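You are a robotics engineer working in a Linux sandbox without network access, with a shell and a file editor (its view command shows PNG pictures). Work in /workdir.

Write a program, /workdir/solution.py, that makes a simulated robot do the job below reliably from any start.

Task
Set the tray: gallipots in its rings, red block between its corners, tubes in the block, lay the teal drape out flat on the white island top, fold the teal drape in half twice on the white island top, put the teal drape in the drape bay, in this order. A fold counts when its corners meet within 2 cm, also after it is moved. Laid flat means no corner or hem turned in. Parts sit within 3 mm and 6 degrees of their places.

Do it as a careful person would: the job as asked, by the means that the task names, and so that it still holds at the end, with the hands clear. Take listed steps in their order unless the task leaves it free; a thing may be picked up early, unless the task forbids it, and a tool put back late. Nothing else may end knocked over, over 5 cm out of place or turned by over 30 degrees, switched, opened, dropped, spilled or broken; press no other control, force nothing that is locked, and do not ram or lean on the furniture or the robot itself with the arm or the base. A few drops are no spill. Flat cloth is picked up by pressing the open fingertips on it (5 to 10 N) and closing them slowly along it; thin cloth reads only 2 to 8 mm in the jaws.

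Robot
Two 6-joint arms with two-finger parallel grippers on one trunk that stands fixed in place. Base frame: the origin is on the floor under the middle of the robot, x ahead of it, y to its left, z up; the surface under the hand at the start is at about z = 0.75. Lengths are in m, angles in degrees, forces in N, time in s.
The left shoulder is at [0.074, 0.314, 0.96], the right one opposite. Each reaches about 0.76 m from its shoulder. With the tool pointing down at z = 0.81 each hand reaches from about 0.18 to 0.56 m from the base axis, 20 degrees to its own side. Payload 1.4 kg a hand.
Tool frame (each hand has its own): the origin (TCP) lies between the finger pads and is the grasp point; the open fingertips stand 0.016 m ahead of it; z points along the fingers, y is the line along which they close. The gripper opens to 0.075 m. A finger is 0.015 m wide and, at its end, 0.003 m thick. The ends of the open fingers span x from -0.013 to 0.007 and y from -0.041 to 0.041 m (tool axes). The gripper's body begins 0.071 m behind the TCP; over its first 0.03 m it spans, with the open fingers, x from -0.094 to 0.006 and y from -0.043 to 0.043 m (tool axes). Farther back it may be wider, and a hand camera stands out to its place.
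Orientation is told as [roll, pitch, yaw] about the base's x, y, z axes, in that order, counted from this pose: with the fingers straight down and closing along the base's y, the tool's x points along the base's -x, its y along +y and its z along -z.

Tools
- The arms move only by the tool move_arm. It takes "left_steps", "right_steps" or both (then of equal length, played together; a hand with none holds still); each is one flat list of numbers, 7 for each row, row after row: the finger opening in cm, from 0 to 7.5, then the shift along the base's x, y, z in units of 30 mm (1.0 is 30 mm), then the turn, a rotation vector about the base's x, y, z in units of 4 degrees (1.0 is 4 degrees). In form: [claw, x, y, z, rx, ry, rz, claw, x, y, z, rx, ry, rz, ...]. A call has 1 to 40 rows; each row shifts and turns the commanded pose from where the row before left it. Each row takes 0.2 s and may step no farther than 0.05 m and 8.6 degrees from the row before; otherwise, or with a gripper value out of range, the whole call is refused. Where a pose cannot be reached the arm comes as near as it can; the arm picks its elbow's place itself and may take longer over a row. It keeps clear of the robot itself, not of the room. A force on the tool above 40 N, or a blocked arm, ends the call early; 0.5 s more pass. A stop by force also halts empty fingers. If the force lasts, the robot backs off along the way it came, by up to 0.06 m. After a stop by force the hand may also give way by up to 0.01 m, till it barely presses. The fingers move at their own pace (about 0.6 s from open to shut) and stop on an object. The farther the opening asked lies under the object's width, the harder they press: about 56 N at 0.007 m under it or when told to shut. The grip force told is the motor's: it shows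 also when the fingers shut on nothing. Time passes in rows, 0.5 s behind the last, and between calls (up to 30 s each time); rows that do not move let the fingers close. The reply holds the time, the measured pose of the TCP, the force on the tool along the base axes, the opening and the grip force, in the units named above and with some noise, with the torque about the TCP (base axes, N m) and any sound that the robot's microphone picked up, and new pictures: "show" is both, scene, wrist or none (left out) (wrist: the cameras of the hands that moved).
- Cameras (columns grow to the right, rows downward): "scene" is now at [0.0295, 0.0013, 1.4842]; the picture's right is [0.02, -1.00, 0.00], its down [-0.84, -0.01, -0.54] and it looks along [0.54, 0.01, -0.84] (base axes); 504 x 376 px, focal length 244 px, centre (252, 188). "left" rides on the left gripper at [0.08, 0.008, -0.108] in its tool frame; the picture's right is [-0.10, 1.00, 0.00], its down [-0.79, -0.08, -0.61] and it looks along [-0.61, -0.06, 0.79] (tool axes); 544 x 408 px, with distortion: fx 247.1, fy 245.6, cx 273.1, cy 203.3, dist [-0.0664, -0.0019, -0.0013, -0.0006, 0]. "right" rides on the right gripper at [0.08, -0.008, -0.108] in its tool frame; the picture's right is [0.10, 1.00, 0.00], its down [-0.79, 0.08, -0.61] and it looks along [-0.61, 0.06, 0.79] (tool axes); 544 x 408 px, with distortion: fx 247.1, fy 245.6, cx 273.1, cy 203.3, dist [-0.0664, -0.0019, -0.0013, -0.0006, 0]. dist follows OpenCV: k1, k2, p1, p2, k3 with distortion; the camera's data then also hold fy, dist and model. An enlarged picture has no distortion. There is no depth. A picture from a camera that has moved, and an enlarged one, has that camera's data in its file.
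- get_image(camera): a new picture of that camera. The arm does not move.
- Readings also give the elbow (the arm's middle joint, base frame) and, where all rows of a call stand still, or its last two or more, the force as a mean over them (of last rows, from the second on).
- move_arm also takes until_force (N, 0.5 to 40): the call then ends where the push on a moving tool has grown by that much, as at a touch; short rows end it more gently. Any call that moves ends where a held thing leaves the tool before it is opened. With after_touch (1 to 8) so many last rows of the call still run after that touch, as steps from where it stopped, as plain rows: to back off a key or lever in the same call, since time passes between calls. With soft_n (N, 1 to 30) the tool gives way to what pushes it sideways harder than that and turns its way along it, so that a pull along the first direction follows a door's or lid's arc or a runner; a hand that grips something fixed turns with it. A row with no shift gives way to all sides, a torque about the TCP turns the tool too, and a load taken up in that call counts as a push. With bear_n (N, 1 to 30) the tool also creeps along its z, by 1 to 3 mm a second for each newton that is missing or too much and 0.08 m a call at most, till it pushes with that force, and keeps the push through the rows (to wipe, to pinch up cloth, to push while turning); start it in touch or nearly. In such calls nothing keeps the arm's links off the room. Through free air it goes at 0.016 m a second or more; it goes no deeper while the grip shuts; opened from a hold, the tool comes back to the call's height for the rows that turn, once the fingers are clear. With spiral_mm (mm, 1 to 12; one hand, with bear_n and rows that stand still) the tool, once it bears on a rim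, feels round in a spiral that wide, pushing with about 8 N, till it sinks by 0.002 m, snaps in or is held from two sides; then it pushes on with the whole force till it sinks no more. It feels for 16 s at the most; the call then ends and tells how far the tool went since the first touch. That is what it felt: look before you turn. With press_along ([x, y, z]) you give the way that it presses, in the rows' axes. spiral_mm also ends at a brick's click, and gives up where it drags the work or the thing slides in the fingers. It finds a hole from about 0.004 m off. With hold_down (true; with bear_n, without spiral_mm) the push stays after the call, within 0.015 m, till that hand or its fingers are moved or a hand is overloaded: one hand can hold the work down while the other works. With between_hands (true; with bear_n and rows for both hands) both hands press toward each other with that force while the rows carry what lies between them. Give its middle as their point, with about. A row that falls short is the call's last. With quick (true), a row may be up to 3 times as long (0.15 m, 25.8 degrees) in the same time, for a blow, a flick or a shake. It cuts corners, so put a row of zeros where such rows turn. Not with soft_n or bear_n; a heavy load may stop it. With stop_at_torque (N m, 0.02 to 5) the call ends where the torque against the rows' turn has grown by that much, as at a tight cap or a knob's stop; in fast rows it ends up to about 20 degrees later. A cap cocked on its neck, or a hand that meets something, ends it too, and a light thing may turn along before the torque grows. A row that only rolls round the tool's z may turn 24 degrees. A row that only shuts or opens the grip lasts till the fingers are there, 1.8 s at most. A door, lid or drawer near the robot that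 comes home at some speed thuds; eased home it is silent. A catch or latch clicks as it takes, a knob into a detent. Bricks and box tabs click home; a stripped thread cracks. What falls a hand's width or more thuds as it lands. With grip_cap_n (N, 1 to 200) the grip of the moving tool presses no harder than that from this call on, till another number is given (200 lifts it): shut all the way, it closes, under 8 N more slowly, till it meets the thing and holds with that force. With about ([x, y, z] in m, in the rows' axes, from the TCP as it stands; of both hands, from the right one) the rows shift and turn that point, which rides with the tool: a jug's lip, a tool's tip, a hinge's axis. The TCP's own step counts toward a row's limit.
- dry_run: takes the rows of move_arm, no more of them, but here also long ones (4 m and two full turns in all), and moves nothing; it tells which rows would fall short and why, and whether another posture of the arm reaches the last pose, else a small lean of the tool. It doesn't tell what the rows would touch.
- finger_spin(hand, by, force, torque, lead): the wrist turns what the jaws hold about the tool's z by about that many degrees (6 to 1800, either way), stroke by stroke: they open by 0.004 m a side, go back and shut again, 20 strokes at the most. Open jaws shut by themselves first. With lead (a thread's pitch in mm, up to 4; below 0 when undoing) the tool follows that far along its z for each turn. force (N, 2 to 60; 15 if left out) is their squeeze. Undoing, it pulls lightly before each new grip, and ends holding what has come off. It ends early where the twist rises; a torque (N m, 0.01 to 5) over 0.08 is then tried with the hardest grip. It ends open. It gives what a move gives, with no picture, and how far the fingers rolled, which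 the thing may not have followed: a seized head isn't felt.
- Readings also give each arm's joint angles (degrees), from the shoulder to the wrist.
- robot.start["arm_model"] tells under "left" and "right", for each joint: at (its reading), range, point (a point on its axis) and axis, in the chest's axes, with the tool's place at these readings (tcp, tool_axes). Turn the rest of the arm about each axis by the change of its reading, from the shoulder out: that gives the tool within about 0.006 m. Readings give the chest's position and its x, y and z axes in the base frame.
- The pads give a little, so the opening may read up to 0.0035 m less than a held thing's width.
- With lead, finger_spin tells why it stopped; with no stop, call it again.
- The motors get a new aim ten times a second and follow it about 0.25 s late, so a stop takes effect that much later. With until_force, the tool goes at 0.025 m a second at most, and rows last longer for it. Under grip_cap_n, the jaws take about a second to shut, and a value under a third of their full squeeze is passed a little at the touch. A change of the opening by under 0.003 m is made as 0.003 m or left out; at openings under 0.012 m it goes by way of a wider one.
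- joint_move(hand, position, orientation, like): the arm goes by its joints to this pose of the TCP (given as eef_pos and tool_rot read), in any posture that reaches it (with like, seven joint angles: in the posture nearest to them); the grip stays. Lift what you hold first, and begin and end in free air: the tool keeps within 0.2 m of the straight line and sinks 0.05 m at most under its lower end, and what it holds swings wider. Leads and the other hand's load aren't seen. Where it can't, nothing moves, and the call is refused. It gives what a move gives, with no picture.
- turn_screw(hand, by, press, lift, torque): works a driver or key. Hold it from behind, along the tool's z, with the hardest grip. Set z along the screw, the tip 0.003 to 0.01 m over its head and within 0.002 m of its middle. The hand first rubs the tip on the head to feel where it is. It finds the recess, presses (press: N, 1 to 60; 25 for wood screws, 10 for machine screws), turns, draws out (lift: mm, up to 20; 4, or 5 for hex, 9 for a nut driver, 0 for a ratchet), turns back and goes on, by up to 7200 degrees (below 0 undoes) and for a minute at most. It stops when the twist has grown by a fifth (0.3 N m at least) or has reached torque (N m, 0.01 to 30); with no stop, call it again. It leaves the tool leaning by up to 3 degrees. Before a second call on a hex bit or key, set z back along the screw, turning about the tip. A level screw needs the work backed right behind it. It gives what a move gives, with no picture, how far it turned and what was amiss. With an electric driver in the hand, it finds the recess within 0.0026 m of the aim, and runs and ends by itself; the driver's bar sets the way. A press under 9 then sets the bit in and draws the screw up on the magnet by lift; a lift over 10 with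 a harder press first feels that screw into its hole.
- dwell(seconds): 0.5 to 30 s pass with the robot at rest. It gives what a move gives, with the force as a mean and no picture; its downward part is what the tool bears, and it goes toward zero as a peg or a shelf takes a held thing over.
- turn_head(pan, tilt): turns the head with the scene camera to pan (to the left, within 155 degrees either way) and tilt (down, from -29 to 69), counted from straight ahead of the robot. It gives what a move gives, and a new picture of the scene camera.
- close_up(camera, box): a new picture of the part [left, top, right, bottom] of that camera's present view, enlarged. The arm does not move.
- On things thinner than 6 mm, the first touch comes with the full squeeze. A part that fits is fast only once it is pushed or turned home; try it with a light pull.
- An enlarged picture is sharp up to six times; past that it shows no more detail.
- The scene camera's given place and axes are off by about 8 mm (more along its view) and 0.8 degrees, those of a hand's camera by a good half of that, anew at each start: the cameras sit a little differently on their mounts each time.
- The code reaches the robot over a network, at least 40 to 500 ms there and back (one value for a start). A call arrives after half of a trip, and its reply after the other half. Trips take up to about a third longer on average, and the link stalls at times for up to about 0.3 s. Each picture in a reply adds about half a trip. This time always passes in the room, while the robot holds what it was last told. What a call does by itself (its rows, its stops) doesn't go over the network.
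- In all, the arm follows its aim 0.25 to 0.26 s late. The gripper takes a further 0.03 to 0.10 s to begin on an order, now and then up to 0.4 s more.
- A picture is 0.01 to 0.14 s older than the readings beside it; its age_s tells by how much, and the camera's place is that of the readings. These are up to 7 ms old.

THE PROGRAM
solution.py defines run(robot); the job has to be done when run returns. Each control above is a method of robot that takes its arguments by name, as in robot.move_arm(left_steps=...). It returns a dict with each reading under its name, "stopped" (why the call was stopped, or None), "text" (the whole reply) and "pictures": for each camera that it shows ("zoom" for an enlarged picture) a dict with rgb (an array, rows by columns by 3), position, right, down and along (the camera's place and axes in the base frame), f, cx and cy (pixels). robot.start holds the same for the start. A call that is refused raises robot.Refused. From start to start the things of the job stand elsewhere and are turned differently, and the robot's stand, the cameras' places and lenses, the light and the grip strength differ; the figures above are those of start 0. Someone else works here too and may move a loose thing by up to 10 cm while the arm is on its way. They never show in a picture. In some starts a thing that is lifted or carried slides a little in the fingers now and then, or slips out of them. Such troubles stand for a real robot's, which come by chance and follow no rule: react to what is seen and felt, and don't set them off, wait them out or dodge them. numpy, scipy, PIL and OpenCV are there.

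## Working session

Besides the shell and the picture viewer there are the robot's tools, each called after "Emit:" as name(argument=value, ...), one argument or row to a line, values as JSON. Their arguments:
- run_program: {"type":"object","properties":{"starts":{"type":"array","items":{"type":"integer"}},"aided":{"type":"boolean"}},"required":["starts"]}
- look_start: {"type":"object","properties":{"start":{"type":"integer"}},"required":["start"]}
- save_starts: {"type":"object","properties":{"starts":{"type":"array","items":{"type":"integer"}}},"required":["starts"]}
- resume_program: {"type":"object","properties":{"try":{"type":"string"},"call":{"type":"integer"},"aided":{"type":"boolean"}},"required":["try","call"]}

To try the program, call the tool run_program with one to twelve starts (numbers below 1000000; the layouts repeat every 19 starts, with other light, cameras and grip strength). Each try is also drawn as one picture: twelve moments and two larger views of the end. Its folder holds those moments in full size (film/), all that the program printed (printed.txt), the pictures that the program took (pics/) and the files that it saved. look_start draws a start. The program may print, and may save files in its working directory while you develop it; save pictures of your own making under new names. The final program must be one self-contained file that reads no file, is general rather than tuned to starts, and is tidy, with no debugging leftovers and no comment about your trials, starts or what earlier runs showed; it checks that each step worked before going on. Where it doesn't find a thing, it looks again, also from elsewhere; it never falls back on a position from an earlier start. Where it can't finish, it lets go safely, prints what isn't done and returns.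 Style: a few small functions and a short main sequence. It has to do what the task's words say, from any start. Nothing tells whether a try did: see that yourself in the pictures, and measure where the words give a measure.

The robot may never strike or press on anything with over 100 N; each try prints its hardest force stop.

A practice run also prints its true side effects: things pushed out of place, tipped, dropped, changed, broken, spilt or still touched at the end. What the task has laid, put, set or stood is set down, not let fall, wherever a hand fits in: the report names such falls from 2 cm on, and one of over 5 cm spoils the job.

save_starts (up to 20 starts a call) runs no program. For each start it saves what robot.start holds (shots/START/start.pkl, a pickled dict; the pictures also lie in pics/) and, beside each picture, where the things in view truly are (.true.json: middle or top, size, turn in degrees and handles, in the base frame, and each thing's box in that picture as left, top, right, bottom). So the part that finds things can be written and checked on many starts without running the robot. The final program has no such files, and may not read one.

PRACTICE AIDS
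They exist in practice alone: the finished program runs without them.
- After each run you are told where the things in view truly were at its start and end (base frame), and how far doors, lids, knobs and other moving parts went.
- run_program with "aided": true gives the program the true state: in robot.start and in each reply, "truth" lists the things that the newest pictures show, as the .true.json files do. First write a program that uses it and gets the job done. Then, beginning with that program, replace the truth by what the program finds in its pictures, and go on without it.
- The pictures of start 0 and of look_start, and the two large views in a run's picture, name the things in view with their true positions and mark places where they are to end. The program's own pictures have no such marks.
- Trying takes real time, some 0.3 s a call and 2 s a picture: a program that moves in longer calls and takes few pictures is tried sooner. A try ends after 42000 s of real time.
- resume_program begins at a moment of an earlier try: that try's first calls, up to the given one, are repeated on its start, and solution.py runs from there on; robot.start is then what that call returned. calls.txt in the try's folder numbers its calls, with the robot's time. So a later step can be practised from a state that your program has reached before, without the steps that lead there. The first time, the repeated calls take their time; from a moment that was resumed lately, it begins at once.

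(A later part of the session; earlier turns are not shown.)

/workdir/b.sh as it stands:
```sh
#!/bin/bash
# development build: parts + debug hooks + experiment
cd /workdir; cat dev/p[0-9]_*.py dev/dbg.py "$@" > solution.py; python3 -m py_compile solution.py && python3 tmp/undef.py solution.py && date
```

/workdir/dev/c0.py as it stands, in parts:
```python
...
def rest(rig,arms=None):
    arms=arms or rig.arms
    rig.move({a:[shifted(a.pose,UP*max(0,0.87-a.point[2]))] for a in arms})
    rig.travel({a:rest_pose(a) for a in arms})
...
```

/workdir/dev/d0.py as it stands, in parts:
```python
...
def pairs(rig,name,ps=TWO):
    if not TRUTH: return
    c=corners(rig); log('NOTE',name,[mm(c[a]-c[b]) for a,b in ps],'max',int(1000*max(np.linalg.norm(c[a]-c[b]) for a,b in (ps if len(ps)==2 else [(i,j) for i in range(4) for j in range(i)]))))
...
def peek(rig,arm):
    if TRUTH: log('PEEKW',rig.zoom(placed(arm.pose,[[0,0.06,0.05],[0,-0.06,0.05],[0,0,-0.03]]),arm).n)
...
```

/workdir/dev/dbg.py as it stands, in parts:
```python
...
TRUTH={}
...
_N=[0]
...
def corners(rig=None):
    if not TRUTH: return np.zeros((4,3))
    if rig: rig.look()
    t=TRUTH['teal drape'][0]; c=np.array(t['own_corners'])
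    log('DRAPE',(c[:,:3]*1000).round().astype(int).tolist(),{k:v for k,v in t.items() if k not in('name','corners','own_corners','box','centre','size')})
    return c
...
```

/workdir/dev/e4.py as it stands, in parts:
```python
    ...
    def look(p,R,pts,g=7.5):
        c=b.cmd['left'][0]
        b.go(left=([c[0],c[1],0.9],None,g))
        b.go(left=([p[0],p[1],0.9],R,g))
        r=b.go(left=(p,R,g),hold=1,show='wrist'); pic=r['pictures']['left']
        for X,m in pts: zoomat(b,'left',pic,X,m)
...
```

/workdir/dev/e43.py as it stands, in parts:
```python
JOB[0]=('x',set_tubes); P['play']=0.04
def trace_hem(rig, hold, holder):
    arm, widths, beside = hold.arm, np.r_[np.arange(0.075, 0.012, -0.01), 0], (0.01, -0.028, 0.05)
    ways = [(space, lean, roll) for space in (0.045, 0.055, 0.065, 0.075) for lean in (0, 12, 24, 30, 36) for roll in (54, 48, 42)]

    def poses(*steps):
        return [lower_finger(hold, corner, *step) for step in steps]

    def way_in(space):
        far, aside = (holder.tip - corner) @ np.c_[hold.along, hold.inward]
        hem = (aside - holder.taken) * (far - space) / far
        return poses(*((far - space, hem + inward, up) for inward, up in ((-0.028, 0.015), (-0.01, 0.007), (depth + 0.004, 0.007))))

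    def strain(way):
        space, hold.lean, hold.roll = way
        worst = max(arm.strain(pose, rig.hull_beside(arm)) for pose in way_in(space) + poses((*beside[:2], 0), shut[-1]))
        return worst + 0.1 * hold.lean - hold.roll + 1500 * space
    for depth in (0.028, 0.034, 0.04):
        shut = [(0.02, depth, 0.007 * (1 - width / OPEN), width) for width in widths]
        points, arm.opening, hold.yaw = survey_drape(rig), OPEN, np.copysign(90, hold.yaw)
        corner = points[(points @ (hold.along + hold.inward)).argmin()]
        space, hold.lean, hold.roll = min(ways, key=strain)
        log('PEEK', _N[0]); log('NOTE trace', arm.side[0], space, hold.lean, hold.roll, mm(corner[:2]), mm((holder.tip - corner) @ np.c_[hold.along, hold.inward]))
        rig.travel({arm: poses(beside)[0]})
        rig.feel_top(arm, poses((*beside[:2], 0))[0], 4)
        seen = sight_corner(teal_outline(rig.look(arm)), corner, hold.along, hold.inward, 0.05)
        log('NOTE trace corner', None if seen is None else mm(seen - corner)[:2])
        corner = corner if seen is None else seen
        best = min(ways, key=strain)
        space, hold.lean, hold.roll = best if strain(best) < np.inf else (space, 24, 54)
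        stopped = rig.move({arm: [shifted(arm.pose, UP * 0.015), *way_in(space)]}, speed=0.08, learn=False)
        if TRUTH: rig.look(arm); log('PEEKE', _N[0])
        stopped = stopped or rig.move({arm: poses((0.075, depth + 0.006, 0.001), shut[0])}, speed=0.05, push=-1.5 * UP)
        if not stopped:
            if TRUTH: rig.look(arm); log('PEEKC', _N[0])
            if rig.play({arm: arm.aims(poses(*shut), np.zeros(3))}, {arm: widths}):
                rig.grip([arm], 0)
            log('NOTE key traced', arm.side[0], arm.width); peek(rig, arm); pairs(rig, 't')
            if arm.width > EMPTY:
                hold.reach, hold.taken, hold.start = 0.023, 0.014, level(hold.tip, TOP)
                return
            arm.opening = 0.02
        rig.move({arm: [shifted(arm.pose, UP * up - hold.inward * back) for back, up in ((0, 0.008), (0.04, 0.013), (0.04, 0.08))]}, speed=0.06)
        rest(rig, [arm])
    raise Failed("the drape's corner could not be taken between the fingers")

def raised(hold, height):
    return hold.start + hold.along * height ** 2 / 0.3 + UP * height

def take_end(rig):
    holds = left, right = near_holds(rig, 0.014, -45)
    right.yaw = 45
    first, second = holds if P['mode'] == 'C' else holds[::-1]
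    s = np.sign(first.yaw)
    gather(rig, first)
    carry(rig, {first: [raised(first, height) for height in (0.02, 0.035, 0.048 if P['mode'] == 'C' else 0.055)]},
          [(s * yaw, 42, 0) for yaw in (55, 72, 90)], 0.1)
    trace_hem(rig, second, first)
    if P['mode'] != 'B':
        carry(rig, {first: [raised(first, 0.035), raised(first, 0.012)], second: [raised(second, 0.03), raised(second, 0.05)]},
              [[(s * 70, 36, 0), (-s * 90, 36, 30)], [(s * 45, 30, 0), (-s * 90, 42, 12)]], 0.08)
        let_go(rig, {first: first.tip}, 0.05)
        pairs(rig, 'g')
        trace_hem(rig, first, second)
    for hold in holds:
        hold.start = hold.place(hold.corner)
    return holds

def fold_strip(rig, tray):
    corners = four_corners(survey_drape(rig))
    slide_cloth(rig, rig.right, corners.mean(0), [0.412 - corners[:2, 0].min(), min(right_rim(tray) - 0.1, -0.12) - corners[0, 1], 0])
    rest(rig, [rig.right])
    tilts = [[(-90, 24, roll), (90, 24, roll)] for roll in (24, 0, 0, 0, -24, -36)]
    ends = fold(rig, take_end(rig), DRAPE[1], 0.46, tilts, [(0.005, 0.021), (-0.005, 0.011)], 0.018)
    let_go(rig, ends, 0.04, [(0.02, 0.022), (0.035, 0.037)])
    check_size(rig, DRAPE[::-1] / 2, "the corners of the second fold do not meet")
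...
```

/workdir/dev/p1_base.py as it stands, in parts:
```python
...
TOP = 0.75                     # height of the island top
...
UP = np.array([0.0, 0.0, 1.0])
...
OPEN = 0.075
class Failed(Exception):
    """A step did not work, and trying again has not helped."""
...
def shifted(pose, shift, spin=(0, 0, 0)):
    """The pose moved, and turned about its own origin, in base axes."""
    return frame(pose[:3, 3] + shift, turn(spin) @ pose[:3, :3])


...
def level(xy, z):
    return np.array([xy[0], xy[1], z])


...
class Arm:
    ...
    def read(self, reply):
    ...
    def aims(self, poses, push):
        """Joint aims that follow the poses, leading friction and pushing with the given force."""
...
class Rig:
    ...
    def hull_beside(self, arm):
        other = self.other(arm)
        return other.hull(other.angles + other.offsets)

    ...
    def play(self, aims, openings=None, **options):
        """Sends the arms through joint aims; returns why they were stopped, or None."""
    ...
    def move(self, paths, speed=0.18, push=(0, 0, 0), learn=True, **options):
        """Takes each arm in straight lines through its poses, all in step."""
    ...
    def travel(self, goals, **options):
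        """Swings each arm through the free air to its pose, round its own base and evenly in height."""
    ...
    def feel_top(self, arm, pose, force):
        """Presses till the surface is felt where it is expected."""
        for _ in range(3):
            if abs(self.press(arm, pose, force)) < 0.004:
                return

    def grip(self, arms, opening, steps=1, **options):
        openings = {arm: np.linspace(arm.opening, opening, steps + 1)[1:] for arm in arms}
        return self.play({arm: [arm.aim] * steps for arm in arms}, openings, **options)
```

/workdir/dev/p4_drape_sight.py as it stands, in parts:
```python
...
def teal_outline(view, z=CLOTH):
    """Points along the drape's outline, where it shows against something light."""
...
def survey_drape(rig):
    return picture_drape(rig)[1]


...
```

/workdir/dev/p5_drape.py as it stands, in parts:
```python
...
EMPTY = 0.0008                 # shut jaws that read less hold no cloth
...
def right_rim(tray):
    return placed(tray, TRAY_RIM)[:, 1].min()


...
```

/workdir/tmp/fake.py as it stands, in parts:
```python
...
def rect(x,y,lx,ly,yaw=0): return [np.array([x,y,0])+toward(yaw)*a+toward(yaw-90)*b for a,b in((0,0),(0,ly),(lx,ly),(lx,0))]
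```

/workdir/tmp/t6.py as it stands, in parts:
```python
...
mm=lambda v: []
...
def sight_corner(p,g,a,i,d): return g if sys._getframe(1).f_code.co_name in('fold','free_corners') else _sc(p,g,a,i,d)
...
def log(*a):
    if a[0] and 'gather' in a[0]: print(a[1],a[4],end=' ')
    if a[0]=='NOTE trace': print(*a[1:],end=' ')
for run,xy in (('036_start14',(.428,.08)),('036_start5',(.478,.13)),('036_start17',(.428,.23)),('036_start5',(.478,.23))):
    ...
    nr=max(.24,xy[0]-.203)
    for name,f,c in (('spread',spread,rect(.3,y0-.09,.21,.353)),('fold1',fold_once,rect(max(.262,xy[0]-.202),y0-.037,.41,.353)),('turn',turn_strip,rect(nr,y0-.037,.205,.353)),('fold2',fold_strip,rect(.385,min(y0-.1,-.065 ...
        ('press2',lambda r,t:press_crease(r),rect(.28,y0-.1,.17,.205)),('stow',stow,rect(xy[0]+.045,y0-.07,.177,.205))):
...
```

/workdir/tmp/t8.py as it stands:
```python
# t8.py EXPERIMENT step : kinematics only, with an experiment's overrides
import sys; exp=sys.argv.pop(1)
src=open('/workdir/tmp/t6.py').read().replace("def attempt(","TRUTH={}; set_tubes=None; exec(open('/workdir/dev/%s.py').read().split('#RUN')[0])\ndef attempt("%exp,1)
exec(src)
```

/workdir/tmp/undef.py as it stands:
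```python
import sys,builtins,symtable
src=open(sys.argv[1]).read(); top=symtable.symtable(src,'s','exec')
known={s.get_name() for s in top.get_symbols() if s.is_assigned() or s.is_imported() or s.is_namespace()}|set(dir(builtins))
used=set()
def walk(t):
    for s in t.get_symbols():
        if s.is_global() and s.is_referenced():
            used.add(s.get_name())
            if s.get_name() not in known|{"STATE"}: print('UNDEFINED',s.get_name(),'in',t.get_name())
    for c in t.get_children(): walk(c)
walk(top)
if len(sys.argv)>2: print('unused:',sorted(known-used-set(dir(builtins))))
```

```bash
cd /workdir && python3 - <<'E'
s=open('dev/e43.py').read()
a=s.index('def trace_hem'); b=s.index('def raised')
s=s[:a]+'''def trace_hem(rig, hold, holder):
    arm, widths, beside = hold.arm, np.r_[np.arange(0.075, 0.012, -0.01), 0], (0.01, -0.028)
    tilts = [(lean, roll) for lean in (0, 6, 12, 18, 24, 30, 36) for roll in (54, 48, 42)]

    def pose(tilt, along, inward, up, opening=OPEN):
        across = hold.inward * np.cos(np.radians(tilt[1])) + UP * np.sin(np.radians(tilt[1]))
        tip = level(corner, TOP + up) + hold.along * along + hold.inward * inward
        return hold.pose(tip + across * (opening / 2 + 0.003), *tilt)

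    def way_in(space, *tilt):
        far, aside = (holder.tip - corner) @ np.c_[hold.along, hold.inward]
        hem = (aside - holder.taken) * (far - space) / far
        return [pose(tilt, far - space, hem + inward, up) for inward, up in ((-0.028, 0.015), (-0.01, 0.007), (depth + 0.004, 0.007))]

    def strain(poses, tilt):
        return max(arm.strain(pose, rig.hull_beside(arm)) for pose in poses) + 0.1 * tilt[0] - tilt[1]
    for depth in (0.028, 0.034, 0.04):
        points, arm.opening, hold.yaw = survey_drape(rig), OPEN, np.copysign(90, hold.yaw)
        corner = points[(points @ (hold.along + hold.inward)).argmin()]
        tilt = min(tilts, key=lambda tilt: strain([pose(tilt, *beside, 0), pose(tilt, 0.02, depth, 0.007, 0)], tilt))
        log('PEEK', _N[0]); log('NOTE trace', arm.side[0], tilt, mm(corner[:2]), mm((holder.tip - corner) @ np.c_[hold.along, hold.inward]))
        rig.travel({arm: pose(tilt, *beside, 0.05)})
        rig.feel_top(arm, pose(tilt, *beside, 0), 4)
        seen = sight_corner(teal_outline(rig.look(arm)), corner, hold.along, hold.inward, 0.05)
        corner = corner if seen is None else seen
        entry = min(((space, *tilt) for space in (0.045, 0.055, 0.065, 0.075) for tilt in tilts),
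                    key=lambda entry: strain(way_in(*entry), entry[1:]) + 1500 * entry[0])
        tilt = min(tilts, key=lambda tilt: strain([pose(tilt, 0.02, depth, 0), pose(tilt, 0.02, depth, 0.007, 0)], tilt))
        log('NOTE trace in', entry, tilt, None if seen is None else mm(seen[:2]))
        stopped = rig.move({arm: [shifted(arm.pose, UP * 0.015), *way_in(*entry)]}, speed=0.08, learn=False)
        if TRUTH: rig.look(arm); log('PEEKE', _N[0])
        stopped = stopped or rig.move({arm: [pose(np.mean([tilt, entry[1:]], 0), 0.07, depth + 0.006, 0.001), pose(tilt, 0.02, depth, 0)]}, speed=0.05, push=-1.5 * UP)
        if not stopped:
            if TRUTH: rig.look(arm); log('PEEKC', _N[0])
            shut = [pose(tilt, 0.02, depth, 0.007 * (1 - width / OPEN), width) for width in widths]
            if rig.play({arm: arm.aims(shut, np.zeros(3))}, {arm: widths}):
                rig.grip([arm], 0)
            log('NOTE key traced', arm.side[0], arm.width); peek(rig, arm); pairs(rig, 't')
            if arm.width > EMPTY:
                hold.reach, hold.taken, hold.start, (hold.lean, hold.roll) = 0.023, 0.014, level(hold.tip, TOP), tilt
                return
            arm.opening = 0.02
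        rig.move({arm: [shifted(arm.pose, UP * up - hold.inward * back) for back, up in ((0, 0.008), (0.04, 0.013), (0.04, 0.08))]}, speed=0.06)
        rest(rig, [arm])
    raise Failed("the drape's corner could not be taken between the fingers")

'''+s[b:]
s=s.replace('height ** 2 / 0.3','height ** 2 / 0.2').replace('[(s * yaw, 42, 0) for yaw in (55, 72, 90)]','[(s * 55, 42, 0), (s * 72, 42, 0), (s * 90, 48, 0)]').replace('(-s * 90, 42, 12)','(-s * 90, 48, 6)')
s=s.replace('[0.412 - corners[:2, 0].min(), min(right_rim(tray) - 0.1, -0.12) - corners[0, 1], 0]','[min(0.43, tray[0, 3] + 0.11) - corners[:2, 0].min(), min(0.5 * right_rim(tray) - 0.115, -0.11) - corners[0, 1], 0]')
open('dev/e43.py','w').write(s)
t=open('tmp/t6.py').read()
t=t.replace("rect(.385,min(y0-.1,-.065)+.001,.353,.205)","rect(min(.43,xy[0]-.018)+.02,min(.5*y0-.115,-.11)-.001,.353,.205,-6)").replace("if a[0]=='NOTE trace':","if a[0] and a[0].startswith('NOTE trace'):")
open('tmp/t6.py','w').write(t)
E
for m in A B C; do echo == $m; PP="{'mode':'$m'}" python3 tmp/t8.py e43 fold2 2>&1 | grep -v '^$' | sed 's/\[\]//g' | cut -c1-200; done
```

```text
== A
 036_start14 (0.428, 0.08)
r 42 l (0, 54)   (0.055, 36, 54) (6, 54)  r (0, 54)   (0.055, 36, 54) (0, 54)     fold2 ok 3.8s
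 036_start5 (0.478, 0.13)
r 42 l (0, 54)   (0.045, 36, 54) (0, 54)  r (0, 54)   (0.055, 36, 54) (0, 54)     fold2 ok 3.6s
 036_start17 (0.428, 0.23)
r 42 l (0, 54)   (0.045, 36, 54) (0, 54)  r (0, 54)   (0.055, 36, 54) (0, 54)     fold2 ok 3.4s
 036_start5 (0.478, 0.23)
r 42 l (0, 54)   (0.045, 36, 54) (0, 54)  r (0, 54)   (0.055, 36, 54) (0, 54)     fold2 ok 3.5s
== B
 036_start14 (0.428, 0.08)
r 42 l (0, 54)   (0.055, 36, 54) (6, 54)     fold2 ok 2.8s
 036_start5 (0.478, 0.13)
r 42 l (0, 54)   (0.045, 36, 54) (0, 54)     fold2 ok 2.6s
 036_start17 (0.428, 0.23)
r 42 l (0, 54)   (0.045, 36, 54) (0, 54)     fold2 ok 2.4s
 036_start5 (0.478, 0.23)
r 42 l (0, 54)   (0.045, 36, 54) (0, 54)     fold2 ok 2.5s
== C
 036_start14 (0.428, 0.08)
l 36 r (0, 54)   (0.055, 36, 54) (0, 54)  l (0, 54)   (0.055, 36, 54) (6, 54)     fold2 ok 4.0s
 036_start5 (0.478, 0.13)
l 36 r (0, 54)   (0.055, 36, 54) (0, 54)  l (0, 54)   (0.055, 36, 54) (0, 54)     fold2 ok 3.8s
 036_start17 (0.428, 0.23)
l 42 r (0, 54)   (0.055, 36, 54) (0, 54)  l (0, 54)   (0.055, 36, 54) (0, 54)     fold2 ok 3.5s
 036_start5 (0.478, 0.23)
l 42 r (0, 54)   (0.055, 36, 54) (0, 54)  l (0, 54)   (0.055, 36, 54) (0, 54)     fold2 ok 3.6s
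```

```bash
cd /workdir && sed -i 's/+ 0.1 \* tilt\[0\] - tilt\[1\]/+ 0.1 * abs(tilt[0] - 24) - tilt[1]/' dev/e43.py && PP="{'mode':'A'}" python3 tmp/t8.py e43 fold2 2>&1 | grep -v '^$' | sed 's/\[\]//g' | cut -c1-200; ./b.sh dev/d0.py dev/e43.py; grep -E "PEEK|DRAPE|NOTE" runs/096_start30/log.txt | tail -32 | cut -c1-170
```

```text
 036_start14 (0.428, 0.08)
r 42 l (24, 54)   (0.055, 36, 54) (24, 54)  r (24, 54)   (0.055, 36, 54) (24, 54)     fold2 ok 3.6s
 036_start5 (0.478, 0.13)
r 42 l (24, 54)   (0.045, 36, 54) (24, 54)  r (24, 54)   (0.055, 36, 54) (24, 54)     fold2 ok 3.5s
 036_start17 (0.428, 0.23)
r 42 l (24, 54)   (0.045, 36, 54) (24, 54)  r (24, 54)   (0.055, 36, 54) (24, 54)     fold2 ok 3.3s
 036_start5 (0.478, 0.23)
r 42 l (24, 54)   (0.045, 36, 54) (24, 54)  r (24, 54)   (0.055, 36, 54) (24, 54)     fold2 ok 3.4s
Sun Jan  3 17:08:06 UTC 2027
NOTE press left -0.0001 lean 0 off -0.0014 J3 106
NOTE key obstacle l -0.006 115
NOTE scoop left 0.0022 taken 0.0336 reach 0.015
NOTE free right ([13, -1], [-8, -3])
NOTE free left ([6, -4], [3, -8])
NOTE free right ([4, -1], [-4, -4])
NOTE free left ([2, 2], [4, -6])
NOTE free right ([1, -1], [-3, -4])
NOTE free left ([1, 1], [5, -5])
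DRAPE [[435, 50, 781], [436, -294, 776], [477, -299, 751], [479, 55, 751]] {'top_z': 0.797, 'lies_open': 0.51}
NOTE release [([-43, -16, 27], 'took', [34, 15], 'z', [0.01, 0.0, -1.0], 'y', [1.0, -0.01, 0.01]), ([-37, 19, 24], 'took', [34, 13], 'z', [-0.3, 0.0, -0.95], 'y', [0.95, 
NOTE key lip 2098
PEEK 135
DRAPE [[429, 56, 755], [417, -298, 755], [477, -299, 751], [479, 55, 751]] {'top_z': 0.772, 'lies_open': 0.52}
NOTE key [[-50, 1, 4], [-60, 1, 4]] max 60
NOTE key lip 1986
PEEK 143
DRAPE [[480, 55, 756], [472, -300, 755], [532, -300, 751], [524, 57, 751]] {'top_z': 0.772, 'lies_open': 0.5}
NOTE key [[-44, -2, 5], [-60, 0, 4]] max 60
NOTE key lip 1955
PEEK 151
DRAPE [[584, 49, 761], [491, -280, 754], [573, -300, 751], [575, 57, 751]] {'top_z': 0.772, 'lies_open': 0.51}
NOTE key [[9, -8, 10], [-82, 20, 3]] max 84
NOTE key lip 818
PEEK 159
DRAPE [[591, 53, 758], [536, -264, 753], [640, -293, 751], [580, 60, 751]] {'top_z': 0.774, 'lies_open': 0.51}
NOTE key [[11, -7, 7], [-104, 29, 2]] max 107
NOTE size [ 0.  8. -4. -0.] 10
PEEK 169
DRAPE [[589, 67, 758], [701, -258, 761], [699, -265, 751], [577, 72, 751]] {'top_z': 0.768, 'lies_open': 0.52}
NOTE fold_once [[12, -5, 7], [2, 7, 10]] max 14
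NOTE FAILED Failed("the drape is out of the right arm's reach") [('run', 1749), ('fold_again', 1683), ('turn_strip', 1654), ('touch_cloth', 1475), ('ease', 1297)]
```

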